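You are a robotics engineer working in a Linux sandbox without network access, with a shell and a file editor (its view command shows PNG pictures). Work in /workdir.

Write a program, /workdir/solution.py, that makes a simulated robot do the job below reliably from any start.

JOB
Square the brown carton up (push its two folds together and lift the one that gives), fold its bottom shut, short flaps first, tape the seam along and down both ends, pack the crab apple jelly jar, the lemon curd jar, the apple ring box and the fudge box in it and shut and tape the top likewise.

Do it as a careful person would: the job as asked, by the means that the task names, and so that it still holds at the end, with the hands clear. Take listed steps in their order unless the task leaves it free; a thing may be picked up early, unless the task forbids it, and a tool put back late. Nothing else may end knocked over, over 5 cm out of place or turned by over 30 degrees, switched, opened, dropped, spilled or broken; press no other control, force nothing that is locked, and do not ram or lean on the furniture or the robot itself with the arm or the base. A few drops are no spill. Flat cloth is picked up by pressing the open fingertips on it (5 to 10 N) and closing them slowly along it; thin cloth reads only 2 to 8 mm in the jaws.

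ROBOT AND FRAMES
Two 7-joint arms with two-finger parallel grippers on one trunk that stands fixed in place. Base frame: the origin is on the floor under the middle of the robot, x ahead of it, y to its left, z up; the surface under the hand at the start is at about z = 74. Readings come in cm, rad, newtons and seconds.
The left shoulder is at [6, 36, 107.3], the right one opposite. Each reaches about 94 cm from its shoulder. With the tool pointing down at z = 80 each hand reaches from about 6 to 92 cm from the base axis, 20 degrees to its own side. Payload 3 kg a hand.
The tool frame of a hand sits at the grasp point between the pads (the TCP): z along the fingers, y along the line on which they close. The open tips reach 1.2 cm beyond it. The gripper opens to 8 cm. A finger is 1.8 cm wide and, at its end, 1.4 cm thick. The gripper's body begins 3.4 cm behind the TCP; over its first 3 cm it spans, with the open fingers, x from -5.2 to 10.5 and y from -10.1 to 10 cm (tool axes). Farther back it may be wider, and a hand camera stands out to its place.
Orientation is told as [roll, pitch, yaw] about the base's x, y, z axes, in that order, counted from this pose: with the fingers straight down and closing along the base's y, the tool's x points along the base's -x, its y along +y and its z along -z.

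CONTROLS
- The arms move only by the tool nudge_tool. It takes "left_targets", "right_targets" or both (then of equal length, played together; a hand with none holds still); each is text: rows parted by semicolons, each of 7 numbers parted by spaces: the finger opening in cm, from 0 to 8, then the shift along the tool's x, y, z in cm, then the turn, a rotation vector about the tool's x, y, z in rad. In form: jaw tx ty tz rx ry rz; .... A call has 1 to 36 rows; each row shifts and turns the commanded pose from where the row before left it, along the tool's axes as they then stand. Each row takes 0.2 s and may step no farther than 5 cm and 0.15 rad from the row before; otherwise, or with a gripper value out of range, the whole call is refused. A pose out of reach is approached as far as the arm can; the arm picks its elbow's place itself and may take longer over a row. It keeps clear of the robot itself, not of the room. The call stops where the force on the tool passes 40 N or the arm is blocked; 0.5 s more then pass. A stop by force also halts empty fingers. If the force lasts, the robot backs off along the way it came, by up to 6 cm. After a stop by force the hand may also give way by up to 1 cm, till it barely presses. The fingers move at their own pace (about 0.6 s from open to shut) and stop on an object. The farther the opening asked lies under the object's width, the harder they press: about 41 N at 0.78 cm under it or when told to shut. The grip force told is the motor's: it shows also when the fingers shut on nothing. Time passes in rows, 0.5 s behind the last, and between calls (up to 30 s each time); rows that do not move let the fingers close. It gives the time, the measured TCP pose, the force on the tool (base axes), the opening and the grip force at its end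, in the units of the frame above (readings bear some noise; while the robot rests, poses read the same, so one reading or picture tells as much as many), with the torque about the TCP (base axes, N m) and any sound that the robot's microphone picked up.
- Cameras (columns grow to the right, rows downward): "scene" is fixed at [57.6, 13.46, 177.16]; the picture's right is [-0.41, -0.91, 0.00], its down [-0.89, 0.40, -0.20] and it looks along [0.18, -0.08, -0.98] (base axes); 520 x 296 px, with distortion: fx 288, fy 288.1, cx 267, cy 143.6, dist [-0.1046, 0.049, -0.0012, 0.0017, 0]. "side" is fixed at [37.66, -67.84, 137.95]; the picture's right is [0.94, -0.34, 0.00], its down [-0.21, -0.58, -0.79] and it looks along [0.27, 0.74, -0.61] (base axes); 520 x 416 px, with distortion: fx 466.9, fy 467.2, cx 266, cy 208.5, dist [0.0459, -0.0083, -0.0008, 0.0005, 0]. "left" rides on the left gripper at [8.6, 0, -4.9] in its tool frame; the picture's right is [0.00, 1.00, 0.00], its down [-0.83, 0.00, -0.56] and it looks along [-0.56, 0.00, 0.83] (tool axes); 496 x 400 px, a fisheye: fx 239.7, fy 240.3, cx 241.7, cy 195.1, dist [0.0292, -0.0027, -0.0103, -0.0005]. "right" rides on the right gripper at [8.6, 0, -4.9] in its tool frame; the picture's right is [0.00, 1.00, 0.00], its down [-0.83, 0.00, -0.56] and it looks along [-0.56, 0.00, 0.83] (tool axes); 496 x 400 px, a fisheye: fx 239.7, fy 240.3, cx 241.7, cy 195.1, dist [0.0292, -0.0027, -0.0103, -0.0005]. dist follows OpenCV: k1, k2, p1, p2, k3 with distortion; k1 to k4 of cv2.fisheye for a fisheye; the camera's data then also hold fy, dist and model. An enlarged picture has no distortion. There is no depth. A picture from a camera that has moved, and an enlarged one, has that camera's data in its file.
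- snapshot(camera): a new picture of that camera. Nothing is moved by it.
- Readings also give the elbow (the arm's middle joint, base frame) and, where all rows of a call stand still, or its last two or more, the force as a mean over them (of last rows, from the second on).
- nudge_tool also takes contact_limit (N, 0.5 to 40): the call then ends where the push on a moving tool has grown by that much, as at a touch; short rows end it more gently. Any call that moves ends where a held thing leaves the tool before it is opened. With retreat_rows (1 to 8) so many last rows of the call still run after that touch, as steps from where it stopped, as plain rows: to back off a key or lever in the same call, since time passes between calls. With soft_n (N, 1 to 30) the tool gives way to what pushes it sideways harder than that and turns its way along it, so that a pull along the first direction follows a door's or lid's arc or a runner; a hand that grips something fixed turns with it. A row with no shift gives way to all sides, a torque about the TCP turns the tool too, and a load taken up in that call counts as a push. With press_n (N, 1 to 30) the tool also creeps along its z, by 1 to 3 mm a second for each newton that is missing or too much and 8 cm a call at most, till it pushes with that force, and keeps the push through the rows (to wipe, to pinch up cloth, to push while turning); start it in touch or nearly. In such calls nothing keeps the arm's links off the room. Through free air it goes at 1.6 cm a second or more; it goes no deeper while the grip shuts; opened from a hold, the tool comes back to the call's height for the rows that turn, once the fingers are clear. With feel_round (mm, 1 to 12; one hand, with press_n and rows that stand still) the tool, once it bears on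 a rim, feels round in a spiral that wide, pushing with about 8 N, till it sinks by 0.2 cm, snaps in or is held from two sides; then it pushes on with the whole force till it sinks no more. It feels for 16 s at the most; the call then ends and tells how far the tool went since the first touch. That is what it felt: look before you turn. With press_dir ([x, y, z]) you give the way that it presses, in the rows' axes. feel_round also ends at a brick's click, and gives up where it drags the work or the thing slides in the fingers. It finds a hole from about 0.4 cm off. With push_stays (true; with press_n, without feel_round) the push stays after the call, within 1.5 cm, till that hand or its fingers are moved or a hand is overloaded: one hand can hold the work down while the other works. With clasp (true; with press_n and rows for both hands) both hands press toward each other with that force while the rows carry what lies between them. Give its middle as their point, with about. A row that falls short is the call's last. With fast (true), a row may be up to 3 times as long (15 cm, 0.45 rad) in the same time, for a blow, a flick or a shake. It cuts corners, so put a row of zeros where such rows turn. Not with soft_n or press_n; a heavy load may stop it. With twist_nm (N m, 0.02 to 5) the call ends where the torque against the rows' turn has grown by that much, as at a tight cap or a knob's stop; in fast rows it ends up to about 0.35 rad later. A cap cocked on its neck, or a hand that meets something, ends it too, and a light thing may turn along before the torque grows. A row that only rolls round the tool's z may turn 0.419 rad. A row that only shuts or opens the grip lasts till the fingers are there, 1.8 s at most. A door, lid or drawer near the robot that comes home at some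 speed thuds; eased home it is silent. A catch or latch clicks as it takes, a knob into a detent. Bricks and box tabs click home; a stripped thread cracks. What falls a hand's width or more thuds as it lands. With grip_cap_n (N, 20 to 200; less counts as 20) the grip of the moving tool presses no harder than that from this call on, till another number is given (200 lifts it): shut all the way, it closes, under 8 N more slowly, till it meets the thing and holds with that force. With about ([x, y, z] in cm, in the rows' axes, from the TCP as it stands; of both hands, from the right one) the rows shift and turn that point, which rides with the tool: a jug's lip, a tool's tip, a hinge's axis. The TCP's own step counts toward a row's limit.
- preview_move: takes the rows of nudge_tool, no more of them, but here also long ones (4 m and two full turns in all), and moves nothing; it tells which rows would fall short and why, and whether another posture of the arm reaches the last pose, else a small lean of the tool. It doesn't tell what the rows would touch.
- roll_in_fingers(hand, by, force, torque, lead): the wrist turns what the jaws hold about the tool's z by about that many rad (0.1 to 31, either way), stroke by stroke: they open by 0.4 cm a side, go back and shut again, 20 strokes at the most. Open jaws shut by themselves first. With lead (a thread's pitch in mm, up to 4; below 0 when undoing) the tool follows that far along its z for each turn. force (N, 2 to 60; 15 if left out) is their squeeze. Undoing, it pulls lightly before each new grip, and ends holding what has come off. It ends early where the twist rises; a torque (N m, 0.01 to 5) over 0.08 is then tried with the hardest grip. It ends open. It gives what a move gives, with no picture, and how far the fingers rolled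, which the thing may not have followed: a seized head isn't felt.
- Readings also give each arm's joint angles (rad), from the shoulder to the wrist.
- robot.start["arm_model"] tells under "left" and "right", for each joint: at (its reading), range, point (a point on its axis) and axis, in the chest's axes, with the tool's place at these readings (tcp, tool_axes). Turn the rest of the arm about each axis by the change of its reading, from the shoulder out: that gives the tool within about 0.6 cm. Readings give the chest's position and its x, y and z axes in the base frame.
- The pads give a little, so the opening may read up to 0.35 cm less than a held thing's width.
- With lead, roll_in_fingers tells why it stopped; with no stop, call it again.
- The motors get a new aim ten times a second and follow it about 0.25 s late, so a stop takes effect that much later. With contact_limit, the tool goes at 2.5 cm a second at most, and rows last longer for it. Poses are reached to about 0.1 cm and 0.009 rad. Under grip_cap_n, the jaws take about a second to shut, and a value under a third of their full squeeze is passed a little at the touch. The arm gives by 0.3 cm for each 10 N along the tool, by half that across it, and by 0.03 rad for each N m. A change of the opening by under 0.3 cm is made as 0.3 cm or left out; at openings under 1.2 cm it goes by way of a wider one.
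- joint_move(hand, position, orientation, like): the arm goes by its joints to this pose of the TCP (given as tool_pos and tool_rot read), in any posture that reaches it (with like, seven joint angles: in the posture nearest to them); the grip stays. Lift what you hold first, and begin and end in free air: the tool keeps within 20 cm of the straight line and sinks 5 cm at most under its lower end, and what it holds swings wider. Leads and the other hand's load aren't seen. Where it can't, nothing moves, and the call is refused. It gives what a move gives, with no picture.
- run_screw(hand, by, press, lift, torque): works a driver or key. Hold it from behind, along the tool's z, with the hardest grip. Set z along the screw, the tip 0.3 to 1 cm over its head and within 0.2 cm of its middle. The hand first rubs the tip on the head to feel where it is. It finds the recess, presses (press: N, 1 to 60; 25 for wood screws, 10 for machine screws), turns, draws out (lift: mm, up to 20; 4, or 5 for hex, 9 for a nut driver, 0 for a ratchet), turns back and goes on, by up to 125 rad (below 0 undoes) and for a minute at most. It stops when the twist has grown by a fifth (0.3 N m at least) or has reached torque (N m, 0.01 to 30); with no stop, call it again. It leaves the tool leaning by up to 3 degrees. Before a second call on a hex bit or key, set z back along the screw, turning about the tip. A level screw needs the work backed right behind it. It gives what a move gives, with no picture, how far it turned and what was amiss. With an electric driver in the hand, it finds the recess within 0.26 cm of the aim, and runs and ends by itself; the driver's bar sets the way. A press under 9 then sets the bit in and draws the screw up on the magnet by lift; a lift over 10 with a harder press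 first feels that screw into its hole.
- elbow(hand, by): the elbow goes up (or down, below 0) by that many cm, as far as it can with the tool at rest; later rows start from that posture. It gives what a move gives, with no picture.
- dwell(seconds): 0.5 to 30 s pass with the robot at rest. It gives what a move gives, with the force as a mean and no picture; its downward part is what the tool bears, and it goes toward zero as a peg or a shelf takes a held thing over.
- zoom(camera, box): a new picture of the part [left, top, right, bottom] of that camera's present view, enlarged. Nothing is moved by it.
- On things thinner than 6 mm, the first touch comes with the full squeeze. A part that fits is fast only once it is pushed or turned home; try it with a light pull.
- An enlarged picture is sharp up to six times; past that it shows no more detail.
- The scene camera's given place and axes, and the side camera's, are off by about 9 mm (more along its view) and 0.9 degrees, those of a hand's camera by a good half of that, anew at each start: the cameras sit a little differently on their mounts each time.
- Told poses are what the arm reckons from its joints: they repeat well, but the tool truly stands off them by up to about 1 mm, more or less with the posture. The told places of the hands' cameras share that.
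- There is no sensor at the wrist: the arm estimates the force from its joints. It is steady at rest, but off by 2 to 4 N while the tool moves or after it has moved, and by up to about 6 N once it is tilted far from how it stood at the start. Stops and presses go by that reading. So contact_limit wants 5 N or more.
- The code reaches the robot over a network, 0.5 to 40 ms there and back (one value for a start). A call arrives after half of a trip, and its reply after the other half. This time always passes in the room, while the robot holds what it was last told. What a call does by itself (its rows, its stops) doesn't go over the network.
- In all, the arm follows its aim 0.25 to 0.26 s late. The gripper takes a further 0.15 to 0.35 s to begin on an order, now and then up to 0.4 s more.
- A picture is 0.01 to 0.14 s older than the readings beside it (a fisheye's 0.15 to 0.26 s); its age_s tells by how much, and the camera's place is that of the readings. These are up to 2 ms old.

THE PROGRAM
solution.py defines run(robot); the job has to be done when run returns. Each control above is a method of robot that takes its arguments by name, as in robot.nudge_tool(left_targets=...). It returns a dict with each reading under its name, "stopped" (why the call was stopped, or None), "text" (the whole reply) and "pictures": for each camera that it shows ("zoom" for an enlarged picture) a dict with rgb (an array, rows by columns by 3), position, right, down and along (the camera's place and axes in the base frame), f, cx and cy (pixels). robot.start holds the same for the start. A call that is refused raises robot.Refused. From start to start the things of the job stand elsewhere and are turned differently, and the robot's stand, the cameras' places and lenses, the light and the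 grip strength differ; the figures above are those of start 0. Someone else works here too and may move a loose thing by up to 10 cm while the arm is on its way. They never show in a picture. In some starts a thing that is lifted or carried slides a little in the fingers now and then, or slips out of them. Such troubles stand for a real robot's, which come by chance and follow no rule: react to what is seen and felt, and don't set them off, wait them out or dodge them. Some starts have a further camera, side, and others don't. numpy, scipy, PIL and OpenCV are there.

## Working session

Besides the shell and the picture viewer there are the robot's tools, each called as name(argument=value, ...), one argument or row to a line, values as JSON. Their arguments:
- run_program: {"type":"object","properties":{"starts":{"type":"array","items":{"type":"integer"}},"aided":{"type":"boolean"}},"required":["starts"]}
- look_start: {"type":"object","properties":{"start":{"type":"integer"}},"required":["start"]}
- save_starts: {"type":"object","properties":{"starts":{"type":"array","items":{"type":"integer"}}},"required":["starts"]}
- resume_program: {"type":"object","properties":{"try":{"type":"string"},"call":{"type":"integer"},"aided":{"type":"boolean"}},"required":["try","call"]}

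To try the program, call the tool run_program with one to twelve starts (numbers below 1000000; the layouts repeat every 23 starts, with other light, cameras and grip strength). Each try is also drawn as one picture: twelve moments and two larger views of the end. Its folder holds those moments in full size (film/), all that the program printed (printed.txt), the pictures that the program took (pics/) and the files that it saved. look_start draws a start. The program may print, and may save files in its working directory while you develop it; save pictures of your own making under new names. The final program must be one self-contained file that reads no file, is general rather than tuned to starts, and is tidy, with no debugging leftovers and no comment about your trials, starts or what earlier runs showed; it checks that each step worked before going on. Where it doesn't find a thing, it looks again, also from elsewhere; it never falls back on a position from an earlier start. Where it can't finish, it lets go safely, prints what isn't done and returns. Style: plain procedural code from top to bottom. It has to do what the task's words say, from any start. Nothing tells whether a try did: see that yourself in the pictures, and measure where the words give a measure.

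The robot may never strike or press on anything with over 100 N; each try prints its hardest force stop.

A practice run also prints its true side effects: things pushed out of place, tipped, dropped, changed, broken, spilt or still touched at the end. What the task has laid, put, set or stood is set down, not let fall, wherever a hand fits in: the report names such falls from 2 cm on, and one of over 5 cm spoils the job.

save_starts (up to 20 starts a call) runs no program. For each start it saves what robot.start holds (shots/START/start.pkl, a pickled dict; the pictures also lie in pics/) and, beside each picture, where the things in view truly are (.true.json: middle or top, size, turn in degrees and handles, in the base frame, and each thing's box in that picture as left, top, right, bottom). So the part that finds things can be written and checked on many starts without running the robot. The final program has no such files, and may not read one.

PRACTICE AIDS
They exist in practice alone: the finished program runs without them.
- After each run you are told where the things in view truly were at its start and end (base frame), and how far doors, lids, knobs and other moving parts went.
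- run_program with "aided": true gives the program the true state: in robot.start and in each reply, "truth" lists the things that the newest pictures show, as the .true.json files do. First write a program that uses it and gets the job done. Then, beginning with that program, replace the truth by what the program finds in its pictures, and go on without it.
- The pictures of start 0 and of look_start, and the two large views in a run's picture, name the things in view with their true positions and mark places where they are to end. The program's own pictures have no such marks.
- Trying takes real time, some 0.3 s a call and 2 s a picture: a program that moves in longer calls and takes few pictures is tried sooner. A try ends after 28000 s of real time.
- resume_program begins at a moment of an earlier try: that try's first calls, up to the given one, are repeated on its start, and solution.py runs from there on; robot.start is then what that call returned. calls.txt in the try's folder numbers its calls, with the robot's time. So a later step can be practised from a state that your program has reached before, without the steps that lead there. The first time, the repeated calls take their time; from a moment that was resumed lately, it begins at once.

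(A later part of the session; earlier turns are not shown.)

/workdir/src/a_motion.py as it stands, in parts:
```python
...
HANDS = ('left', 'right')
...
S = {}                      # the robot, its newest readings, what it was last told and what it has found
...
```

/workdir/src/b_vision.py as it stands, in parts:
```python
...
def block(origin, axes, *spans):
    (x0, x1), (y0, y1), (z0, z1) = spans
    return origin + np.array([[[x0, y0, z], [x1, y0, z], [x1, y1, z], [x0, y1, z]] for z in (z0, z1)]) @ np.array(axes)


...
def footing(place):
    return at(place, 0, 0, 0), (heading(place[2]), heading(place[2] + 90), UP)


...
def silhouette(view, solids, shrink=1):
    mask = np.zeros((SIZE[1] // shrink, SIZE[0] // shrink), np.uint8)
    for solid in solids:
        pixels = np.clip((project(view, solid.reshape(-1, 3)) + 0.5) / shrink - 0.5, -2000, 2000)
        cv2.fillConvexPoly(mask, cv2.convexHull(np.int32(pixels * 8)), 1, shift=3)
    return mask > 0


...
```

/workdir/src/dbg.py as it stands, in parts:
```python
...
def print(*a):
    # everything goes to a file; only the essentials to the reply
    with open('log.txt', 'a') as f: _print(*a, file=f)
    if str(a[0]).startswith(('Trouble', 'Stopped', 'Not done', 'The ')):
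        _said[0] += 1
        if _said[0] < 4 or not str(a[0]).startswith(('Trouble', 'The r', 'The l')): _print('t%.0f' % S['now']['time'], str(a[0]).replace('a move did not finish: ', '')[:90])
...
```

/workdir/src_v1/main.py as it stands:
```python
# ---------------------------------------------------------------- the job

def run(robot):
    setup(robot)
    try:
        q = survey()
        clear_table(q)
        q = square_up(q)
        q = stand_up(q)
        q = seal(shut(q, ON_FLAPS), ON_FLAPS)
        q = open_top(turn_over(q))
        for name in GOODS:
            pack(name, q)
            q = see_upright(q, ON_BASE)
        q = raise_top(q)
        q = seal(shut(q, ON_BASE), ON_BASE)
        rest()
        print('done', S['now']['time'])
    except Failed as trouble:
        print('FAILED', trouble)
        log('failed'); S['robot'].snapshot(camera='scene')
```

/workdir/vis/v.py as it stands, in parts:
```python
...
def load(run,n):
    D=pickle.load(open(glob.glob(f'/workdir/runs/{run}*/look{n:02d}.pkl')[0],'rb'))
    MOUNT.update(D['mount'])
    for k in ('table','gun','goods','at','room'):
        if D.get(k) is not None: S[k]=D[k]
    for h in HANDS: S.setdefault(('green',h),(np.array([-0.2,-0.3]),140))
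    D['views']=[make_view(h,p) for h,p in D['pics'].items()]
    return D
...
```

```bash
cd /workdir; sed -n 1,330p src/c_steps.py
```

```text
# ---------------------------------------------------------------- looking at the carton

def eyes(place, top):
    """Both cameras on a carton, so that between them they see both ends and both sides."""
    target, height = at(place, 0, 0, top / 2), 26 + 0.6 * top
    return {h: within_reach(h, *view_pose(at(place, 0, 0, height) + away, target))
            for h, away in (('left', 28 * heading(np.interp(place[2], [45, 80], [72, 88]))), ('right', 26 * heading(-126)))}


def see(*guesses):
    """Look at the carton. Each guess is its numbers and how it stands; the one that fits best is given, fitted."""
    for higher in tries('the carton is not to be made out'):
        if higher:
            views = look_round(3 * higher)
            middle = densest(views, [coloured(v, 'brown') & over_table(v, 6) for v in views], 6, 16)[0]
            fits = [(*find_carton(views, [*middle, q[2] + turn, *q[3:]], hinge), hinge) for q, hinge in guesses for turn in (0, -45, 45)]
            q, _, hinge = max(fits, key=lambda fit: fit[1])
            guesses = [(q, hinge), *guesses]
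        top = max(hinge + FLAP * cos(min(np.abs(q[4:]))) if hinge else 1 + SHORT * sin(q[3]) for q, hinge in guesses)
        travel(eyes(guesses[0][0], top), top + 7)
        S['views'] = look()
        q, merit, hinge = max(((*find_carton(S['views'], *guess), guess[1]) for guess in guesses), key=lambda fit: fit[1])
        if merit > 0.33:
            return q, hinge


def see_again(hinge, *guesses):
    return see(*[(guess, hinge) for guess in guesses])[0]


def with_flaps(q, shorts=None, longs=None):
    q = np.array([*q, 0, 0, 0, 0, 0][:8], float)
    if shorts is not None:
        q[[4, 6]] = shorts
    if longs is not None:
        q[[5, 7]] = longs
    return q


def near(place, goal, distance, turn):
    return math.dist(place[:2], goal[:2]) < distance and abs(place[2] - goal[2]) < turn


def station(name):
    """Where the carton is worked on: within reach of both arms and well on the table."""
    return np.array([np.clip(S['table'][0] + 9.5, 67.5, 69), *{'flat': (-19, 90), 'roll': (-11, 90), 'work': (-1, 40)}[name]])


# ---------------------------------------------------------------- the goods

def survey():
    """Find the table and all that is on it. Gives the flat carton."""
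    for higher in tries('the flat carton is not to be found'):
        views = look_round(3 * higher)
        find_table(views)
        flat, merit = calibrate(views)
        if merit > 0.3:
            find_table(views)
            for name in (GUN, *GOODS):
                locate(name, views)
            return flat


def easy_reach(lean):
    """How far from its shoulder a hand that leans outward can take things without being tilted."""
    return 77 - 27 * sin(lean)


def grasp_pose(name, lean):
    """The hand on a good's top edge, tilted where it is far off and turned so that the fingers miss its neighbours."""
    good, where = GOODS[name], S['at'][name]
    hand, (length, width, height) = good['hand'], good['size']
    out = (at(where, 0, 0, 0) - shoulder(hand))[:2]
    tilt = math.degrees(math.asin(np.clip((np.linalg.norm(out) - easy_reach(lean)) / 21, 0, 0.6)))
    others = [good_model(S['at'][other], GOODS[other]['size'])[0] for other in GOODS if other != name]
    outlines = [np.float32(solid[0, :, :2]) for solid in others + lying_gun(S['at'][GUN])]

    def merit(yaw):
        tips = [at([*where[:2], yaw], 0, side * (width / 2 + 2), 0)[:2] for side in (1, -1)]
        room = min(-cv2.pointPolygonTest(outline, tuple(tip), True) for outline in outlines for tip in tips)
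        return min(room, 3.0) - abs(yaw - bearing(out) + (0 if tilt else 15 * SIDE[hand])) / 100

    turns = [wrap(where[2] - bearing(out), 180)] if length > width else range(-90, 91, 10)
    yaw = max((bearing(out) + turn for turn in turns), key=merit)
    return at(where, 0, 0, height - 0.7), rot(heading(bearing(out) - 90), tilt) @ down(yaw) @ rot([0, 1, 0], lean)


def pick(name, lean):
    """Look at a good from close by and take it. Gives the lean of the hand at which it hangs upright."""
    hand, width = GOODS[name]['hand'], GOODS[name]['size'][1]
    for _ in tries('the %s is not where it was seen' % name, 5):
        p, r = grasp_pose(name, lean)
        travel({hand: (p - 8 * r[:, 2], r)}, 21, jaw=min(8.0, width + 2.5))
        locate(name, look(hand))
        p, r = grasp_pose(name, lean)
        if math.dist(p - 8 * r[:, 2], pose(hand)[0]) < 2.5:
            break
    go(hand, (p - 4 * r[:, 2], r))
    approach({hand: [(p, r)]})
    go(hand, jaw=0, grip_cap_n=20)
    if abs(gap(hand) - width) > 0.6:
        go(hand, jaw=8)
        raise Failed('the %s is not between the fingers' % name)
    S['put_back'][hand] = p, r
    go(hand, (p + 3 * UP, r), step=1.5)
    log('picked ' + name)
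    return math.degrees(math.atan2(r[2, 0], -r[2, 2]))


def carry(name, place, floor, lean, height):
    """Pick a good up and set it down at a place, coming over at a height."""
    hand, (_, width, tall) = GOODS[name]['hand'], GOODS[name]['size']
    lean = pick(name, lean)

    def above(z):
        return at(place, 0, 0, floor + tall - 0.7 + z), down(place[2]) @ rot([0, 1, 0], lean)

    travel({hand: above(height)}, floor + tall + height, step=3)
    approach({hand: [above(3.0)]}, step=1.5)
    go(hand, above(0.1), step=0.5, contact_limit=14)
    log('put %s %s %s' % (name, S['now']['stopped'], np.round(pose(hand)[0] - above(0)[0], 2)))
    if not holds(hand) or pose(hand)[0][2] > above(2.0)[0][2]:
        raise Failed('the %s did not come down where it should' % name)
    go(hand, jaw=width + 1.0)
    go(hand, above(4), above(height + 2), step=2)
    S['at'][name] = np.array(place)


def put_back(hand):
    """Set what a hand holds down where it was taken from."""
    if holds(hand):
        p, r = S['put_back'][hand]
        travel({hand: (p + 8 * UP, r)}, max(24.0, pose(hand)[0][2] - TABLE))
        go(hand, (p + 2.5 * UP, r), step=1.5)
        go(hand, (p, r), step=0.4, contact_limit=10)
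        go(hand, jaw=min(8.0, gap(hand) + 3.5))
        go(hand, (p + 14 * UP, r))


def zone(place, half_length, half_width, shift=0.0):
    return [at(place, shift + a * half_length, b * half_width, 0)[:2] for a in (1, -1) for b in (1, -1)]


def park(name, others, *zones):
    """See that a good stands within easy reach, and clear of the work, the gun, the other goods and the zones."""
    hand, free = GOODS[name]['hand'], np.ones(GRID.shape[:2], np.uint8)
    for corners in (*zones, zone(station('roll'), 33, 12), zone(S['at'][GUN], 6, 10.5, 2), *(zone(S['at'][n], 6.5, 6.5) for n in others)):
        cv2.fillConvexPoly(free, cv2.convexHull(np.int32(np.rint(corners - GRID[0, 0, :2])[:, ::-1])), 0)
    room = np.minimum(cv2.distanceTransform(free, cv2.DIST_L2, 5) - 4.5,
                      easy_reach(GOODS[name]['lean']) - 1 - np.linalg.norm((GRID - shoulder(hand))[..., :2], axis=2))
    way = np.linalg.norm(GRID[..., :2] - S['at'][name][:2], axis=2)
    if room.flat[way.argmin()] < 0:
        merit = np.minimum(np.minimum(room, S['room'] - 6), 1.5) - way / 100 - 9 * (GRID[..., 1] * SIDE[hand] < 0)
        spot = [*GRID.reshape(-1, 3)[merit.argmax(), :2], 0.0]
        print('park', name, np.array(spot), merit.max().round(1))
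        for _ in tries('the %s cannot be moved out of the way' % name, 5):
            if attempt(carry, name, spot, 0, 0, 8):
                return
            put_back(hand)


def clear_table(flat):
    """Move those goods aside that stand where the carton or the hands will be."""
    names = sorted(GOODS, key=lambda name: S['at'][name][0])
    for n, name in enumerate(names):
        park(name, names[:n], zone(flat, 19, 13) + zone(station('flat'), 19, 13))


def pack(name, q):
    good = GOODS[name]
    hand, (a, b, floor) = good['hand'], good['spot']
    for _ in tries('the %s does not get into the carton' % name, 5):
        rest()
        if math.dist(S['at'][name][:2], shoulder(hand)[:2]) > easy_reach(good['lean']) + 2:
            park(name, [other for other in GOODS if other != name])
        spot = [*at(q, a, b, 0)[:2], q[2] + good['turn']]
        if not attempt(carry, name, spot, floor, good['lean'], 16):
            put_back(hand)
        travel({hand: (at(spot, 0, 0, 25), down(spot[2]))}, 25)
        views = look(hand)
        q = see_again(ON_BASE, q)
        if is_packed(name, views, q):
            return q


# ---------------------------------------------------------------- squaring and moving the carton

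def drag(place, goal, top, half):
    """Slide the shut or flat carton to another place with the fingertips of both hands on its top."""
    def hands(side, q):
        lean = 20 if side < 0 and half < 12 else 0
        r = rot(heading(q[2] + 90), -lean) @ down(q[2] + 90 + side * 90)
        return at(q[:3], side * half, 0, top + FINGER * sin(lean) + q[3]) - TIP * r[:, 2], r

    place = place[:3]
    travel({h: hands(SIDE[h], [*place, 2.0]) for h in HANDS}, top + 12, jaw=7)
    both(hands, [[*place, 0.3], [*place, -0.25]], step=0.6)
    log('pressing')
    both(hands, [[*(place + (goal - place) * t), -0.25] for t in np.linspace(0, 1, 9)], step=1.2, turn=0.06)
    both(hands, [[*goal, 1.0], [*goal, 6.0]], step=2)


def carry_by_flap(place, goal, hinge):
    """Slide the open carton to another place by one of its upright long flaps."""
    def hold(q, z):
        return at(q, 0, -SHORT / 2 - CARD / 2, hinge + FLAP + z), down(q[2])

    place = place[:3]
    rest()
    travel({'right': hold(place, 3)}, hinge + FLAP + 5, jaw=4)
    approach({'right': [hold(place, -1.5)]})
    go('right', jaw=0, grip_cap_n=20)
    go('right', *[hold(place + (goal - place) * t, -1.3) for t in np.linspace(0, 1, 7)], step=1.0, turn=0.06)
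    go('right', hold(goal, -1.5))
    go('right', jaw=4)
    go('right', hold(goal, 5))


def open_up(q):
    """The left fingers stop the fold that stays down; the right ones push the other fold in and carry it up and over."""
    along = heading(q[2])
    low_fold = at(q, LONG / 2 + SHORT / 2 * cos(q[3]), 0, 0)

    def stop(angle, push, lift=0.0):
        lean = np.interp(angle, [30, 65], [0, 20])
        z = 0.3 + 2 * FINGER * sin(lean)
        heights, behind = np.array([z, z + 5.5 * cos(lean) + 4.32 * sin(lean)]), np.array([0, 4.32 * cos(lean) - 5.5 * sin(lean)])
        wall = min(0, *(((heights - CARD) * cos(angle) - CARD) / sin(angle) - behind)) if angle > 45 else 0
        r = rot(np.cross(along, UP), -lean) @ down(q[2] - 180)
        return low_fold - (wall + push) * along + (z + lift) * UP - r @ [-FINGER, 0, TIP], r

    def lift_fold(angle, push, bear=0.0, lift=0.0):
        wall = UP * sin(angle) - along * cos(angle)
        fold = low_fold + 0.37 * UP - LONG * along + SHORT * wall
        r = down(q[2])
        return fold + push * unit(low_fold + CARD * UP - fold) - bear * wall + lift * UP - r @ [-FINGER, 0, TIP], r

    def hands(side, angle):
        push = np.interp(angle, [8, 20, 34], [1.5, 0.7, 0.2])
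        return stop(angle, push) if side > 0 else lift_fold(angle, push, np.interp(angle, [30, 70, 80, 92], [0, 0.2, 0.2, 0.55]))

    start = q[3]
    travel({'left': stop(start, -1.5, 1.2), 'right': lift_fold(start, -1.5, lift=1.5)}, 10 + SHORT * sin(start), jaw=6)
    follow({'left': [stop(start, -1.5), hands(1, start)], 'right': [lift_fold(start, -1.5), hands(-1, start)]}, step=0.3)
    log('preloaded')
    both(hands, [*np.arange(start + 2, 91, 2), 92], step=1.0)
    log('opened')
    go('left', shifted('left', 2 * along), step=0.5)
    go('left', shifted('left', along + 8 * UP), shifted('left', 14 * along + 20 * UP))
    go('right', *[lift_fold(angle, 0.2, 0.5) for angle in range(94, 135, 2)], step=1.0)
    log('over')
    wait(4)
    go('right', *[lift_fold(angle, 0.2, np.interp(angle, [90, 120], [0, 0.4])) for angle in range(132, 89, -2)], step=1.0)
    go('right', shifted('right', 2 * UP), step=0.5)
    go('right', shifted('right', 5 * UP))


def square_up(q):
    q = see_again(LYING, q)
    for _ in tries('the carton does not open', 5):
        if q[3] < 20 and not near(q, station('flat'), 3, 6):
            attempt(drag, q, station('flat'), 0.95, 14)
            q = see_again(LYING, [*station('flat'), FLAT], q)
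        else:
            attempt(open_up, q)
            q = see_again(LYING, [*at(q, SHORT / 2 * cos(q[3]), 0, 0)[:2], q[2], 88], q)
            if abs(q[3] - 90) < 9:
                return q


def clasp_pose(place, side, height, roll, apart):
    """Fingertips toward an end wall; the hand is rolled about the carton's length and its wrist is kept off the table."""
    along, lean = heading(place[2]), -12 * cos(roll)
    r = rot(along, roll) @ frame(-side * along, np.cross(-side * along, UP)) @ rot([0, 1, 0], lean)
    return at(place, side * (LONG / 2 + CARD + apart + FINGER * abs(sin(lean))), 0, height) - TIP * r[:, 2], r


def roll_over(place, goal, first, last, start, end):
    """Clasp the end walls at a height, roll the hands from first to last, and set the carton down with the clasp at the end height."""
    def hands(side, q):
        return clasp_pose(q[0], side, *q[1:])

    place, free, squeeze = place[:3], 19.0, -0.7
    rest(swing=0.1)
    travel({h: hands(SIDE[h], (place, free, -90, 4)) for h in HANDS}, 30, jaw=5)
    both(hands, [(place, free, roll, 4) for roll in np.linspace(-90, first, 4)])
    approach({h: [hands(SIDE[h], (place, start + 1, first, 3)), hands(SIDE[h], (place, start, first, 1))] for h in HANDS})
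    both(hands, [(place, start, first, squeeze)], step=0.4)
    log('clasped')
    if (force('left') - force('right')) @ heading(place[2]) < 12:
        raise Failed('the carton is not between the hands')
    both(hands, [(place, 16.5, first, squeeze)], step=1.5)
    both(hands, [(place + (goal - place) * t, 16.5, first + (last - first) * t, squeeze) for t in np.linspace(0, 1, 37)[1:]], turn=0.1)
    log('rolled')
    both(hands, [(goal, end + 1, last, squeeze)], step=1.5)
    both(hands, [(goal, end, last, squeeze), (goal, end, last, 0.6)], step=0.35)
    both(hands, [(goal, end + 0.5, last, 3), (goal, free, last, 4)] + [(goal, free, roll, 4) for roll in np.linspace(last, -90, 5)])


def bring_to_work(q, hinge):
    for _ in tries('the carton cannot be moved to where it is worked on'):
        attempt(carry_by_flap, q, station('work'), hinge)
        q = see_again(hinge, [*station('work'), *q[3:]], q)
        if near(q, station('work'), 2, 7):
            return q


def stand_up(q):
    """Stand the carton on its top flaps, so that its bottom is up."""
    for _ in tries('the carton cannot be stood up'):
        attempt(roll_over, q, station('roll') + [2, 0, 0], -30, 60, 10.0, ON_FLAPS - WALL / 2)
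        q, hinge = see((with_flaps(station('roll')), ON_FLAPS), (q, LYING))
        if hinge == ON_FLAPS:
            return bring_to_work(q, hinge)


def turn_over(q):
    for _ in tries('the carton cannot be turned over', 5):
        if not near(q, station('roll'), 3, 10):
            attempt(drag, q, station('roll'), ON_FLAPS + 0.45, 9)
            q = see_again(ON_FLAPS, [*station('roll'), *q[3:]], q)
        else:
            attempt(roll_over, q, station('roll'), -160, 20, 10.2, 7.3)
            q, hinge = see((with_flaps(station('roll')), ON_BASE), (q, ON_FLAPS))
            if hinge == ON_BASE:
                return bring_to_work(q, hinge)


# ---------------------------------------------------------------- the flaps
```

```bash
cd /workdir; sed -n 331,630p src/c_steps.py; cat src/main.py; cat src/dbg.py
```

```text
def short_flap_pose(place, hinge, side, angle, radius, off=0.0):
    """The outside of one open finger on a short flap, so far from its hinge; the hand stays between the long flaps."""
    end = [*place[:2], place[2] + 90 - side * 90]
    r = rot(heading(end[2]), -25) @ down(end[2] + 95 + side * 5)
    a = LONG / 2 - radius * sin(angle) + (CARD + off) * cos(angle)
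    z = hinge - STEP + radius * cos(angle) + (CARD + off) * sin(angle)
    return at(end, a, -2.0, z) - r @ [-FINGER, np.interp(angle, [90, 100], [5.4, 4.0]), TIP], r


def fold_shorts(q, hinge, most):
    def hands(side, angle):
        return short_flap_pose(q, hinge, side, angle, np.interp(angle, [60, 100], [6.0, 4.3]))

    start = min(q[4], q[6])
    rest()
    travel({h: short_flap_pose(q, hinge, SIDE[h], start, 6.0, 2.0) for h in HANDS}, hinge + FLAP + 5, jaw=8)
    both(hands, np.linspace(start, most, 30), step=0.7)
    wait(12)
    log('shorts down')
    both(hands, np.arange(most, 50, -8), step=1.0)
    follow({h: [shifted(h, 2 * SIDE[h] * heading(q[2]) + 3 * UP), shifted(h, 3 * SIDE[h] * heading(q[2]) + 9 * UP)] for h in HANDS})


def long_flap_tool(place, side, lean):
    return rot(heading(place[2]), -side * lean) @ down(place[2] - side * 90)


def on_long_edge(place, hinge, side, angle, off, along):
    """The ends of the leaning fingers on a long flap's free edge, which folds it without tipping the carton."""
    r = long_flap_tool(place, side, np.interp(angle, [10, 40], [25, 35]))
    edge = at(place, along, side * (SHORT / 2 - FLAP * sin(angle) + CARD * cos(angle)), hinge + FLAP * cos(angle) + CARD * sin(angle))
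    return edge + 0.2 * r[:, 0] - (TIP + off) * r[:, 2], r


def on_long_face(place, hinge, side, angle, radius, off, along, lean=35):
    r = long_flap_tool(place, side, lean)
    normal = side * heading(place[2] + 90) * cos(angle) + UP * sin(angle)
    spot = at(place, along, side * (SHORT / 2 - radius * sin(angle)), hinge + radius * cos(angle))
    return spot + (CARD + off + FINGER * abs(r[:, 0] @ normal)) * normal - TIP * r[:, 2], r


def fold_long(hand, q, hinge):
    side = SIDE[hand]
    start, along = min(q[6 - side], 40), 2.0 if side > 0 else 0.0
    travel({hand: on_long_edge(q, hinge, side, start, 2.0, along)}, hinge + FLAP + 5, jaw=4)
    go(hand, *[on_long_edge(q, hinge, side, angle, -0.1, along) for angle in np.arange(start, 43, 2)],
       *[on_long_face(q, hinge, side, angle, np.interp(angle, [50, 90], [6.3, 4.2]), np.interp(angle, [60, 90], [0, -0.55]), along)
         for angle in range(50, 91, 4)], step=0.6)


def fold_longs(q, hinge):
    """One hand holds both short flaps down until the first long flap lies on them."""
    def hold(z):
        r = rot(heading(q[2]), 12) @ down(q[2] + 90)
        return at(q, 0, -3.1, hinge + z + FINGER * sin(12)) - TIP * r[:, 2], r

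    rest()
    travel({'right': hold(5.5)}, hinge + FLAP + 5, jaw=8)
    go('right', hold(-0.15), step=0.6)
    log('held')
    fold_long('left', q, hinge)
    log('left long')
    go('right', hold(2), hold(9), step=1.5)
    fold_long('right', q, hinge)
    wait(10)
    log('right long')
    follow({h: [shifted(h, 7 * UP)] for h in HANDS}, step=1.0)


def shut(q, hinge):
    """Fold the upper flaps in, the short ones first. They spring back part of the way until they are taped."""
    for _ in tries('the flaps do not stay folded', 6):
        if min(q[4], q[6]) < 45:
            attempt(fold_shorts, q, hinge, 120 if hinge == ON_FLAPS else 108)
            q = see_again(hinge, with_flaps(q, shorts=60), q)
        else:
            attempt(fold_longs, q, hinge)
            q = see_again(hinge, with_flaps(q, 88, 45), q)
            if min(q[5], q[7]) > 28 and min(q[4], q[6]) > 78:
                return q


def flap_root(place, hinge, long, side):
    """The middle of a flap's hinge, and the yaw in which the flap opens."""
    yaw = place[2] + (90 if long else 0) + (0 if side > 0 else 180)
    return at([*place[:2], yaw], (SHORT if long else LONG) / 2, 0, hinge if long else hinge - STEP), yaw


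def inside_flap(place, long, side, angle, off=0.0):
    """A fingertip on the inner face of a flap that is opened outward by an angle."""
    root, yaw = flap_root(place, ON_BASE, long, side)
    out = heading(yaw)
    r = rot(np.cross(UP, out), np.interp(angle, [10, 70], [20, 0] if long else [0, -15] if side > 0 else [20, -15])) @ down(yaw + 180)
    normal = UP * sin(angle) - out * cos(angle)
    return root + 5.5 * (out * sin(angle) + UP * cos(angle)) + (off + FINGER * abs(r[:, 0] @ normal)) * normal - TIP * r[:, 2], r


def splay(q, long):
    def hands(side, angle):
        return inside_flap(q, long, side, angle)

    travel({h: inside_flap(q, long, SIDE[h], 0, 1.2) for h in HANDS}, ON_BASE + FLAP + 4, jaw=4)
    both(hands, np.arange(0, 126, 5), step=0.8)
    wait(3)
    both(hands, np.arange(125, 50, -10), step=1.2)
    follow({h: [shifted(h, 7 * UP)] for h in HANDS})


def outside_flap(place, long, side, angle, off=0.0):
    """The side of the shut fingers against the edge of a flap that hangs outward, or their tip on its outer face."""
    root, yaw = flap_root(place, ON_BASE, long, side)
    out, along = heading(yaw), heading(yaw + 90)
    lean = np.interp(angle, [-35, 25], [0, 35 if long else 12])
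    swing = np.interp(angle, [-50, -10], [15, 0]) * np.sign(along @ (root - shoulder('left' if side > 0 else 'right')))
    r = rot(along, lean) @ rot(out, swing) @ down(yaw + 180)
    radial, normal = UP * cos(angle) - out * sin(angle), UP * sin(angle) + out * cos(angle)
    sunk = r[:, 2] if angle + lean < 0 else -radial
    return root + FLAP * radial + CARD * normal + 1.7 * sunk + (FINGER + off) * r[:, 0] - TIP * r[:, 2], r


def raise_flaps(q, long):
    def hands(side, angle):
        return outside_flap(q, long, side, angle)

    start, most = min(q[4 + long], q[6 + long]), 14 if long else 12
    travel({h: outside_flap(q, long, SIDE[h], start, 1.2) for h in HANDS}, ON_BASE + FLAP + 4, jaw=0)
    both(hands, np.linspace(start, most, 21), step=0.8)
    both(hands, np.linspace(most, -25, 5), step=1.2)
    follow({h: [shifted(h, 5 * UP)] for h in HANDS})


def open_top(q):
    """Bend the top flaps far out, since the hands are wider than the carton."""
    for _ in tries('the top flaps do not stay open'):
        for long in (0, 1):
            if max(q[4 + long], q[6 + long]) > -55:
                attempt(splay, q, long)
        q = see_again(ON_BASE, with_flaps(q, -71, -71), q)
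        if max(q[4:]) < -55:
            return q


def raise_top(q):
    for _ in tries('the top flaps do not stay up'):
        for long in (0, 1):
            if min(q[4 + long], q[6 + long]) < -22:
                attempt(raise_flaps, q, long)
        q = see_again(ON_BASE, with_flaps(q, -11, -11), q)
        if min(q[4:]) > -22:
            return q


# ---------------------------------------------------------------- the tape

GUN_IN_HAND = np.array([[cos(GUN_TILT), 0, sin(GUN_TILT)], [0, -1, 0], [sin(GUN_TILT), 0, -cos(GUN_TILT)]])
EDGE = 1.1                  # the carton's top edges are as good as rounded by so much
STRAIGHT, BOW = LONG / 2 + CARD - EDGE, (ROLLER + EDGE) * math.pi / 2     # the roller's way to an edge, and round it
TAIL = 5.3                  # how far the tape goes down the ends
GAP_PER_TWIST = 0.035       # each degree by which the handle twists in the grip parts the fingers by so much

# The handle's lean along that way. The roller is drawn over the near edge and led over the far one: pushed end-on, it jams.
LEANS = ((-14.5, -12.5, -11.2, -9.75, 2.5, 8.3, 10.6, 12.0, 13.4), (-16, -8, 12, 38, 38, -20, -20, 20, 58))
PUSHES = ((2.5, 6.0, 9.6, 10.4, 12.6, 13.6), (11, 9, 9, 4, 4, 16))


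def gun_grip(place, lift):
    return at(place, GRIP_AT[0], 0, GUN_AXIS + GRIP_AT[2] + lift), rot(UP, place[2]) @ GUN_IN_HAND.T


def take_gun():
    """Look at the gun from close by and take it. If it has slipped out before, it goes back to where it lay at first."""
    for _ in tries('the tape gun is not where it was seen', 5):
        travel({'left': gun_grip(S['at'][GUN], 20)}, 26, jaw=6)
        place = locate(GUN, look('left'))
        if math.dist(gun_grip(place, 20)[0], pose('left')[0]) < 3:
            break
    go('left', gun_grip(place, 6))
    approach({'left': [gun_grip(place, 0)]})
    go('left', jaw=0, grip_cap_n=200)
    if abs(gap('left') - HANDLE) > 0.25:
        go('left', jaw=6)
        raise Failed('the handle is not between the fingers')
    S['put_back']['left'] = gun_grip(S.setdefault('gun home', place), 0)
    S['roller'], S['gun gap'] = ROLLER_AT - GRIP_AT, gap('left')
    go('left', gun_grip(place, 2), gun_grip(place, 16), step=1.5)


def gun_pose(place, roller, lean, push):
    """The hand's pose with the roller at a point and the handle leaning ahead, set off so that the roller pushes with a force."""
    ahead = heading(place[2])
    x, y = -UP * cos(lean) - ahead * sin(lean), UP * sin(lean) - ahead * cos(lean)
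    gun = np.column_stack([x, y, np.cross(x, y)])
    arm, r = gun @ S['roller'], gun @ GUN_IN_HAND.T
    give = 0.025 * push + 0.015 * r[:, 2] * (r[:, 2] @ push) + 0.0003 * np.cross(np.cross(arm, push), arm)
    return roller - arm + give, r


def on_seam(place, hinge, s, push, off=0.0, lean=None):
    """The gun with its roller s cm along the seam from the middle, round the edges and down the ends."""
    bend = np.clip((abs(s) - STRAIGHT) / BOW, 0, 1) * 90
    normal = np.sign(s) * heading(place[2]) * sin(bend) + UP * cos(bend)
    inside = at(place, np.clip(s, -STRAIGHT, STRAIGHT), 0, hinge + CARD - 0.05 - EDGE - max(0.0, abs(s) - STRAIGHT - BOW))
    return gun_pose(place, inside + (EDGE + ROLLER + off) * normal, lean or np.interp(s, *LEANS), -push * normal)


def touch_down(q, hinge, s, lean):
    """Lower the roller until it bears on the flaps, which tells how far it stands out of the hand."""
    free = force('left')[2]
    for off in np.arange(0.6, -1.3, -0.15):
        go('left', on_seam(q, hinge, s, 0, off, lean))
        if force('left')[2] - free > 6:
            p, r = pose('left')
            roller = p + r @ GUN_IN_HAND @ S['roller']
            S['roller'] = S['roller'] + [(roller[2] - (TABLE + hinge + CARD - 0.05 + ROLLER)) / cos(lean), 0, 0]
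            log('touch %.2f %s' % (off, S['roller']))
            return
    raise Failed('the roller does not meet the flaps')


def tack(q, hinge):
    """While one hand holds the long flaps down at the near end, a short piece of tape fixes them at the other."""
    def holder(z):
        r = rot(heading(q[2] + 90), -20) @ down(q[2])
        return at(q, -8.5, 0, hinge + z) - r @ [FINGER, 0, TIP], r

    travel({'right': holder(8)}, hinge + FLAP + 4, jaw=8)
    go('right', holder(1.5), step=0.6)
    go('right', jaw=4.5)
    go('right', holder(0.05), step=0.5)
    log('holder')
    travel({'left': on_seam(q, hinge, 3, 0, 4, 20)}, hinge + 27, step=3, turn=0.1)
    go('left', on_seam(q, hinge, 3, 0, 1.0, 20), step=1.0)
    touch_down(q, hinge, 3, 20)
    go('left', *[on_seam(q, hinge, s, 12, lean=np.interp(s, [3, 5], [20, 35])) for s in np.arange(3.5, 7.6, 0.5)], turn=0.05)
    log('tack')
    go('left', shifted('left', 13 * UP), step=1.5)
    go('right', holder(2), holder(8), step=1.5)
    log('let go')


def lay_strip(q, hinge):
    """One strip up the near end, along the seam and down the far end, while the other hand steadies the carton."""
    def steady(off):
        return on_long_face(q, hinge, -1, 90, 1.8, off, -2.0, lean=38)

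    def roll(first, last):
        way = np.linspace(first, last, round((last - first) * 2.5) + 1)[1:]
        go('left', *[on_seam(q, hinge, s, np.interp(s, *PUSHES)) for s in way], turn=0.05)

    end = STRAIGHT + BOW - EDGE + TAIL
    travel({'right': steady(4)}, hinge + 8, jaw=8)
    go('right', steady(-0.2), step=0.8)
    press('right', 13)
    log('steady')
    go('left', *[on_seam(q, hinge, s, 0, off, LEANS[1][0]) for s, off in ((-9, 5), (-12, 3), (-end, 2))], step=3, turn=0.1)
    S['heard'] = ''
    go('left', on_seam(q, hinge, -end, 11), step=0.4)
    glog('near wall', q, hinge)
    roll(-end, 12.0)
    glog('corner', q, hinge)
    twist = np.clip((gap('left') - S['gun gap']) / GAP_PER_TWIST, 0, 5)
    S['roller'] = rot(UP, -twist) @ S['roller']
    roll(12.0, end)
    glog('far %.1f' % twist, q, hinge)
    torn = 'snap' in S['heard']
    go('left', on_seam(q, hinge, end, 6, lean=40), turn=0.04)
    glog('cut', q, hinge)
    go('left', shifted('left', 3 * heading(q[2])), shifted('left', 3 * heading(q[2]) + 20 * UP), step=1.5)
    go('right', steady(5), step=1.5)
    if torn:
        raise Failed('the tape tore on the way')


def tape(q, hinge):
    rest('left', swing=0.1)
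    rest('right')
    take_gun()
    if min(q[5], q[7]) < 86:
        tack(q, hinge)
    else:
        travel({'left': on_seam(q, hinge, 3, 0, 4, 20)}, hinge + 27, step=3, turn=0.1)
    lay_strip(q, hinge)


def seal(q, hinge):
    for _ in tries('the tape does not run along the seam and down both ends', 4):
        whole = attempt(tape, q, hinge)
        rest('right')
        if holds('left'):
            put_back('left')
            S['at'][GUN] = S.pop('gun home')
        rest('left')
        q = see_again(hinge, with_flaps(q, 90, 90), q)
        if whole and min(q[4:]) > 80 and is_taped(S['views'], q, hinge):
            return q
        if min(q[5], q[7]) < 28:
            q = shut(q, hinge)


# ---------------------------------------------------------------- the job

def run(robot):
    setup(robot)
    to_do = ['square the carton up', 'fold its bottom shut', 'tape its bottom', *('pack the ' + name for name in GOODS),
             'fold its top shut', 'tape its top']
    try:
        q = survey()
        clear_table(q)
        q = square_up(q)
        to_do.pop(0)
        q = shut(stand_up(q), ON_FLAPS)
        to_do.pop(0)
        q = seal(q, ON_FLAPS)
        to_do.pop(0)
        q = open_top(turn_over(q))
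        for name in GOODS:
            q = pack(name, q)
            to_do.pop(0)
        q = shut(raise_top(q), ON_BASE)
        to_do.pop(0)
        seal(q, ON_BASE)
        to_do.pop(0)
    except Failed as trouble:
        print('Stopped: %s.' % trouble)
        back_off()
        for hand in HANDS:
            attempt(put_back, hand)
    attempt(rest)
    print('Not done: %s.' % ', '.join(to_do) if to_do else 'The carton is packed and taped.')
# ---- development only
import pickle, time as _time
from PIL import Image
TRUE = {}
_print = print
def print(*a):
    # everything goes to a file; only the essentials to the reply
    with open('log.txt', 'a') as f: _print(*a, file=f)
    if str(a[0]).startswith(('Trouble', 'Stopped', 'Not done', 'The ')):
        _said[0] += 1
        if _said[0] < 4 or not str(a[0]).startswith(('Trouble', 'The r', 'The l')): _print('t%.0f' % S['now']['time'], str(a[0]).replace('a move did not finish: ', '')[:90])
def _note_truth(r):
    return {t['name'].replace('brown carton ', ''): t for t in r.get('truth', [])}
_n = [0]
_look = look
def look(*hands):
    real = S['robot']; R = {}
    class Spy:
        Refused = real.Refused
        def dwell(s, **k): return real.dwell(**k)
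        def snapshot(s, camera): R[camera] = real.snapshot(camera=camera); return R[camera]
    S['robot'] = Spy()
    try: views = _look(*hands)
    finally: S['robot'] = real
    TRUE.clear()
    for r in R.values(): TRUE.update(_note_truth(r))
    _n[0] += 1
    S['dump'] = dict(pics={h: dict(r['pictures'][h]) for h, r in R.items()}, truth=TRUE, poses={h: pose(h) for h in HANDS}, time=S['now']['time'],
                     mount={h: m.copy() for h, m in MOUNT.items()}, table=S.get('table'), at=S['at'], room=S.get('room'))
    dump()
    return views
def dump(**more):
    S['dump'].update(more); pickle.dump(S['dump'], open('look%02d.pkl' % _n[0], 'wb'))
_said = [0]
_call = call
_new = ['']
def call(control, **k):
    r = _call(control, **k); _new[0] += ' '.join(l for l in r['text'].split('\n') if 'heard' in l).replace('heard: ', ' ')
    import sys
    f, names = sys._getframe(1), []
    while f and f.f_code.co_name != 'run': names.append(f.f_code.co_name); f = f.f_back
    with open('joints.txt', 'a') as j:
        _print('t%.0f' % r['time'], '<'.join([n for n in names if n not in ('follow', 'go', 'both', 'attempt')][:3]), *['%s %s p%s F%s g%.2f/%.0f' % (h[0], np.round(r[h + '_joint angles'], 2).tolist(), np.round(pose(h)[0], 1).tolist(), np.int32(force(h)).tolist(), gap(h), r[h + '_grip_force']) for h in HANDS], file=j)
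    if r['stopped']: print('  stopped t%.0f' % r['time'], r['stopped'])
    return r
def heard():
    h = _new[0]; _new[0] = ''
    return h
def log(tag):
    print(tag, 't%.0f' % S['now']['time'], *['%s F%s d%s g%.2f' % (h[0], np.round(force(h)).astype(int).tolist(), np.round(pose(h)[0] - S['cmd'][h][0], 2).tolist(), gap(h)) for h in HANDS], heard())
def true_lying(T):
    if 'back wall' in T and ('left wall' in T or 'right wall' in T):
        w = T.get('left wall') or T['right wall']
        yaw = 90 + wrap(bearing(T['back wall']['axis']), 180)
        th = 180 - T['back wall']['now']
        c = np.array(T['back wall']['centre']) + SHORT / 2 * cos(th) * heading(yaw)
        return np.array([c[0], c[1], yaw, th])
def true_upright(T, guess, hinge):
    e = 'bottom' if hinge > 12 else 'top'
    N = ['%s %s flap' % (k, e) for k in ('left', 'right', 'front', 'back')]
    if not all(n in T for n in N[2:]): return None
    f, b = T[N[2]], T[N[3]]
    c = (np.array(f['pivot']) + b['pivot']) / 2
    yaw = guess[2] + wrap(bearing(f['axis']) - guess[2], 180)
    d = np.array(f['pivot']) - c
    q = np.array([c[0], c[1], yaw, wrap(bearing(d) - yaw - 90, 180), *guess[4:]], float)
    for n in N:
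        if n in T:
            k = int(round((bearing(np.array(T[n]['pivot']) - c) - yaw) / 90)) % 4
            q[4 + k] = T[n]['now']
    return q
_see, _locate, _calibrate, _find_carton, _is_packed = see, locate, calibrate, find_carton, is_packed
def _compare(tag, q, t, extra='', **more):
    dump(kind=tag, true=t, found=q, **more)
    print('look %d t%.0f' % (_n[0], S['now']['time']), tag, np.round(q, 1).tolist(), 'err', None if t is None else np.round(q - t, 1).tolist(), extra, heard())
_merits = []
def find_carton(*a):
    q, m = _find_carton(*a); _merits.append(round(float(m), 2)); return q, m
def see(*guesses):
    _merits.clear()
    try: q, hinge = _see(*guesses)
    except Failed: print('merits', _merits); raise
    _compare('upright' if hinge else 'lying', q, true_upright(TRUE, q, hinge) if hinge else true_lying(TRUE), str(_merits), guess=guesses[0][0], hinge=hinge)
    return q, hinge
def locate(name, views):
    q = _locate(name, views); g = TRUE.get('red tape gun' if name == GUN else name)
    t = g and (np.array([*g['handles'][0][:2], g['yaw']]) if name == GUN else np.array([*g['centre'][:2], q[2] + wrap(g['yaw'] - q[2], 180) * ('box' in name)]))
    _compare('gun' if name == GUN else name, q, t, 'tilt %s' % g['tilt'] if g and g.get('tilt') else ''); return q
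def calibrate(views):
    q, found = _calibrate(views)
    print('mount', [np.round(m, 2).tolist() for m in MOUNT.values()], 'merit %.2f' % found, 'table', np.array(S['table']))
    _compare('flat', q, true_lying(TRUE)); return q, found


def restore(run, n):
    import glob
    D = pickle.load(open(glob.glob('/workdir/runs/%s*/look%02d.pkl' % (run, n))[0], 'rb'))
    MOUNT.update(D['mount']); S.update({k: D[k] for k in ('table', 'at', 'room')})
    S['jaw'] = {h: 0.0 if S['now'][h + '_grip_force'] > 10 else min(8.0, round(gap(h), 1)) for h in HANDS}
    for h in HANDS: S.setdefault(('green', h), (np.array([-0.2, -0.3]), 140))
    return D
def gun_state(q=None, hinge=0):
    g = _note_truth(S['robot'].snapshot(camera='left')).get('red tape gun')
    if not g: return ''
    p, r = pose('left'); G = r @ GUN_IN_HAND
    H = G.T @ (np.array(g['handles'][0]) - p) + GRIP_AT; C = G.T @ (np.array(g['centre']) - p) + GRIP_AT
    d = C - H
    twist, tilt = bearing(d) - 10.8, math.degrees(math.asin(d[2] / np.linalg.norm(d)))
    out = 'H%s twist %.1f tilt %.1f' % (np.round(H, 1).tolist(), twist, tilt)
    if q is not None:
        R = rot(UP, twist) @ rot([0, 1, 0], -tilt)
        w = p + G @ (C + R @ (ROLLER_AT - [9.39, 1.79, 0]) - GRIP_AT) - at(q, 0, 0, hinge)
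        out += ' roller %.2f %.2f %.2f' % (w @ heading(q[2]), w @ heading(q[2] + 90), w[2])
    return out
def glog(tag, q, hinge):
    f = force('left')
    (p, r), (pc, rc) = pose('left'), S['cmd']['left']
    w = Rot.from_matrix(r @ rc.T).as_rotvec() / 0.0003; B = np.array([heading(q[2]), heading(q[2] + 90), UP])
    print(tag, 'F', np.round(B @ f).astype(int).tolist(), 'd', np.round(B @ (p - pc), 2).tolist(), 'M', np.round(B @ w).astype(int).tolist(), 'g%.2f' % gap('left'), gun_state(q, hinge) if GUN_STATE else '', heard())
GUN_STATE = False
```

```bash
cd /workdir/vis; cat v.py reg.py t19.py
```

```text
import sys, pickle, json, glob, time
src=''.join(open('/workdir/src/'+f).read() for f in ('a_motion.py','b_vision.py'))
import os
for f in ('b2_find.py','c_steps.py'):
    if os.path.exists('/workdir/src/'+f): src+=open('/workdir/src/'+f).read()
exec(compile(src,'sol','exec'))
from PIL import Image
np.set_printoptions(precision=2,suppress=True,linewidth=170)
def shot(s):
    st=pickle.load(open(f'/workdir/shots/{s}/start.pkl','rb'))
    T={}
    for f in glob.glob(f'/workdir/shots/{s}/pics/*.true.json'):
        for t in json.load(open(f))['things']: T[t['name'].replace('brown carton ','')]=t
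    for h in HANDS: MOUNT[h][:]=0
    return [make_view(h,st['pictures'][h]) for h in HANDS],T
def flat_truth(T):
    if 'back wall' in T and 'left wall' in T:
        b,l=np.array(T['back wall']['centre']),np.array(T['left wall']['centre'])
        yaw=bearing(l-b); return np.array([*((b+l)/2-1.5*heading(yaw))[:2],yaw,2.0])
def draw(view,solids,k=2,crop=True,col=(0,255,255)):
    im=cv2.resize(np.clip(view['rgb'],0,255).astype(np.uint8),None,fx=k,fy=k,interpolation=cv2.INTER_CUBIC)
    if not solids: return im
    c=np.vstack([s.reshape(-1,3) for s in solids]); a,b,t=edge_points(view,solids)
    px=(project(view,c[a]*(1-t)+c[b]*t)+0.5)*k-0.5
    for p in px: cv2.circle(im,tuple(np.int32(p*8)),5,col,-1,cv2.LINE_AA,3)
    if crop and len(px):
        lo=np.maximum(px.min(0)-25,0).astype(int); hi=(px.max(0)+25).astype(int); im=im[lo[1]:hi[1],lo[0]:hi[0]]
    return im
def sheet(ims,cols,name='/tmp/a.png',h=None,labels=None):
    if h: ims=[cv2.resize(i,(max(1,int(i.shape[1]*h/i.shape[0])),h),interpolation=cv2.INTER_AREA) for i in ims]
    H=max(i.shape[0] for i in ims); W=max(i.shape[1] for i in ims)
    out=np.zeros((H*math.ceil(len(ims)/cols),W*cols,3),np.uint8)
    for n,i in enumerate(ims):
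        out[n//cols*H:n//cols*H+i.shape[0],n%cols*W:n%cols*W+i.shape[1]]=i
        if labels: cv2.putText(out,str(labels[n]),(n%cols*W+3,n//cols*H+14),0,0.5,(255,255,0),1)
    Image.fromarray(out).save(name)
def load(run,n):
    D=pickle.load(open(glob.glob(f'/workdir/runs/{run}*/look{n:02d}.pkl')[0],'rb'))
    MOUNT.update(D['mount'])
    for k in ('table','gun','goods','at','room'):
        if D.get(k) is not None: S[k]=D[k]
    for h in HANDS: S.setdefault(('green',h),(np.array([-0.2,-0.3]),140))
    D['views']=[make_view(h,p) for h,p in D['pics'].items()]
    return D
def crop(view,solids,k=2,m=10):
    px=project(view,np.vstack([s.reshape(-1,3) for s in solids])); lo=np.maximum(px.min(0)-m,0).astype(int); hi=(px.max(0)+m).astype(int)
    return cv2.resize(np.clip(view['rgb'][lo[1]:hi[1],lo[0]:hi[0]],0,255).astype(np.uint8),None,fx=k,fy=k,interpolation=cv2.INTER_CUBIC)
# regression of find_gun / find_good on all dumps
from v import *
def truth_of(T,name):
    g=T.get('red tape gun' if name==GUN else name)
    if not g: return None
    return np.array([*g['handles'][0][:2],g['yaw']]) if name==GUN else np.array([*g['centre'][:2],g['yaw']])
def test(tag,views,T,names):
    out=[]
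    for name in names:
        t0=time.process_time()
        q=find_gun(views) if name==GUN else find_good(name,views); t=truth_of(T,name)
        if name==GUN and q is not None: S['at'][GUN]=q
        e=None if q is None or t is None else q-t
        if e is not None: e[2]=wrap(e[2],180) if 'jar' not in name else 0
        out.append('%s %s %s%s'%(name[:4],'NONE' if q is None else '?' if e is None else np.round(e,1).tolist(),'' if name==GUN else '%.2f/%.2f'%S['shares'],' !!!' if e is not None and (np.hypot(*e[:2])>0.7 or abs(e[2])>6) else ''))
    print(tag,' | '.join(out),flush=True)
for arg in sys.argv[1:]:
    run,what=arg.split(':')
    for w in what.split(','):
        if w[0]=='r':
            ns=range(int(w[1:]),int(w[1:])+3); T={}; views=[]
            for n in ns: D=load(run,n); T.update(D['truth']); views+=D['views']
            if ns[0]==1: load(run,4)
            S.setdefault('at',{})
            test(run+' '+w,views,T,[GUN,*GOODS])
        else:
            n=int(w.rstrip('gfacl')); D=load(run,n)
            k=w[-1] if not w[-1].isdigit() else D['kind'][0]
            test(run+' '+w,D['views'],D['truth'],[{'g':GUN,**{g[0]:g for g in GOODS}}[k]])
from v import *
views=[]
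for n in (1,2,3): D=load('066_start110',n); views+=D['views']
load('066_start110',4); name='fudge box'; ims=[]
for v in views:
    im=np.uint8(255*(np.clip(v['rgb'],0,255)/255.)**0.65); m=own_colour(name,v)&over_table(v,3); im[m]=(255,0,255)
    s=silhouette(v,good_model([91.7,-22.6,77.8],GOODS[name]['size'])); im[s^(cv2.erode(np.uint8(s),np.ones((3,3)))>0)]=(0,255,255)
    ims.append(im); print(m.sum(),[np.median(v[k][m]).round(2) for k in ('red','blue','light')] if m.any() else '')
sheet(ims,3,h=240)
```

```bash
cd /workdir/vis; cat > t20.py <<'E'
from v import *
import glob
runs=sorted(r.split('/')[-1] for r in glob.glob('/workdir/runs/06[56]_start*'))
for run in runs:
    views=[];T={}
    for n in (1,2,3): D=load(run,n); views+=D['views']; T.update(D['truth'])
    load(run,4)
    if run==runs[0]: print([ (k,v.get('size')) for k,v in T.items()])
    out=run[-3:]
    for key in ('fudge box',[k for k in T if 'leaflet' in k or 'sheet' in k or 'note' in k][:1]):
        if isinstance(key,list):
            if not key: continue
            key=key[0]
        t=T[key]; size=t['size']
        for h in HANDS:
            P=[]
            for v in views:
                if v['hand']!=h: continue
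                sol=[block(*footing([*t['centre'][:2],t['yaw']]),(-size[0]/2,size[0]/2),(-size[1]/2,size[1]/2),(0,size[2]))]
                m=cv2.erode(np.uint8(silhouette(v,sol)),np.ones((3,3)))>0
                m&=v['light']>14
                P.append(np.stack([v['red'][m],v['blue'][m],v['light'][m]],1))
            P=np.concatenate(P)
            if len(P)>30: out+=' | %s %s r%s b%s l%d'%(key[:4],h[0],np.percentile(P[:,0],[25,50,90]).round(2),np.percentile(P[:,1],[25,50,90]).round(2),np.median(P[:,2]))
    print(out, 'W',[(-S['green',h][0]).round(2).tolist() for h in HANDS], [int(S['green',h][1]) for h in HANDS])
E
python t20.py
```

```text
[('brown carton', [21.0, 9.6, 0.4]), ('crab apple jelly jar', [5.0, 5.0, 6.2]), ('inside', [19.8, 13.8]), ('lemon curd jar', [5.0, 5.0, 6.2]), ('apple ring box', [7.5, 4.0, 6.0]), ('fudge box', [7.0, 4.5, 4.0]), ('red tape gun', [30.7, 12.5, 5.8]), ('back bottom flap', None), ('left bottom flap', None), ('left wall', None), ('back wall', None), ('front bottom flap', None), ('left top flap', None), ('back top flap', None), ('front top flap', None), ('right wall', None), ('right top flap', None), ('carton leaflet', [42.0, 19.3, 26.5])]
101 | fudg l r[0.33 0.4  0.57] b[0.44 0.55 0.74] l107 | fudg r r[0.39 0.52 0.59] b[0.54 0.72 0.82] l134 | cart l r[0.16 0.19 0.45] b[-0.05  0.1   0.19] l155 | cart r r[0.19 0.19 0.48] b[-0.03  0.14  0.2 ] l160 W [[0.17000000178813934, 0.3199999928474426], [0.1899999976158142, 0.27000001072883606]] [111, 135]
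102 | fudg l r[0.34 0.48 0.7 ] b[0.49 0.62 0.79] l73 | fudg r r[0.17 0.39 0.59] b[0.15 0.56 0.81] l134 W [[0.11999999731779099, 0.2800000011920929], [0.07000000029802322, 0.28999999165534973]] [166, 188]
103 | fudg l r[0.19 0.31 0.54] b[0.07 0.41 0.7 ] l114 | fudg r r[0.2  0.38 0.6 ] b[0.08 0.55 0.83] l119 | cart l r[0.13 0.15 0.45] b[-0.05  0.11  0.19] l159 | cart r r[0.16 0.18 0.48] b[-0.02  0.13  0.23] l151 W [[0.11999999731779099, 0.3199999928474426], [0.07000000029802322, 0.36000001430511475]] [118, 119]
104 | fudg l r[0.17 0.29 0.58] b[-0.01  0.39  0.66] l122 | fudg r r[0.27 0.4  0.55] b[0.34 0.56 0.76] l137 | cart l r[0.11 0.13 0.43] b[-0.07  0.1   0.2 ] l176 | cart r r[0.12 0.14 0.44] b[-0.01  0.18  0.24] l203 W [[0.11999999731779099, 0.30000001192092896], [0.07000000029802322, 0.28999999165534973]] [159, 161]
105 | fudg l r[0.34 0.45 0.7 ] b[0.48 0.61 0.82] l72 | fudg r r[0.41 0.54 0.62] b[0.55 0.75 0.83] l106 W [[0.10000000149011612, 0.30000001192092896], [0.07000000029802322, 0.33000001311302185]] [160, 152]
106 | fudg l r[0.33 0.47 0.7 ] b[0.48 0.63 0.81] l65 | fudg r r[0.39 0.55 0.67] b[0.56 0.74 0.83] l113 | cart l r[0.14 0.16 0.45] b[-0.04  0.12  0.23] l170 | cart r r[0.13 0.15 0.47] b[-0.03  0.13  0.24] l162 W [[0.10999999940395355, 0.4099999964237213], [0.10999999940395355, 0.33000001311302185]] [73, 138]
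107 | fudg l r[0.24 0.32 0.62] b[-0.04  0.39  0.77] l128 | fudg r r[0.29 0.43 0.56] b[0.29 0.58 0.78] l132 W [[0.17000000178813934, 0.17000000178813934], [0.15000000596046448, 0.18000000715255737]] [164, 156]
108 | fudg l r[0.37 0.44 0.56] b[0.5  0.61 0.77] l96 | fudg r r[0.28 0.47 0.6 ] b[0.28 0.63 0.82] l100 | cart l r[0.16 0.18 0.47] b[-0.05  0.09  0.17] l141 | cart r r[0.17 0.19 0.48] b[-0.03  0.09  0.19] l125 W [[0.11999999731779099, 0.25], [0.10000000149011612, 0.27000001072883606]] [129, 139]
109 | fudg l r[0.33 0.44 0.67] b[0.42 0.58 0.81] l66 | fudg r r[0.2  0.42 0.6 ] b[0.23 0.58 0.81] l125 W [[0.15000000596046448, 0.3100000023841858], [0.14000000059604645, 0.3100000023841858]] [113, 154]
110 | fudg l r[0.29 0.39 0.75] b[0.07 0.48 0.74] l98 | fudg r r[0.53 0.64 0.69] b[0.85 1.   1.04] l119 | cart l r[0.15 0.18 0.46] b[-0.02  0.13  0.21] l178 | cart r r[0.2  0.23 0.56] b[0.01 0.21 0.43] l176 W [[0.07000000029802322, 0.30000001192092896], [0.05999999865889549, 0.3700000047683716]] [137, 125]
111 | fudg l r[0.16 0.2  0.5 ] b[-0.07  0.09  0.65] l83 | fudg r r[0.36 0.48 0.58] b[0.49 0.66 0.8 ] l119 W [[0.15000000596046448, 0.3199999928474426], [0.12999999523162842, 0.25999999046325684]] [109, 130]
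112 | fudg l r[0.34 0.46 0.67] b[0.47 0.62 0.83] l68 | fudg r r[0.36 0.49 0.6 ] b[0.49 0.67 0.82] l125 | cart l r[0.14 0.17 0.39] b[-0.05  0.11  0.22] l160 | cart r r[0.17 0.18 0.46] b[-0.03  0.12  0.23] l148 W [[0.1899999976158142, 0.36000001430511475], [0.1599999964237213, 0.30000001192092896]] [100, 128]
```

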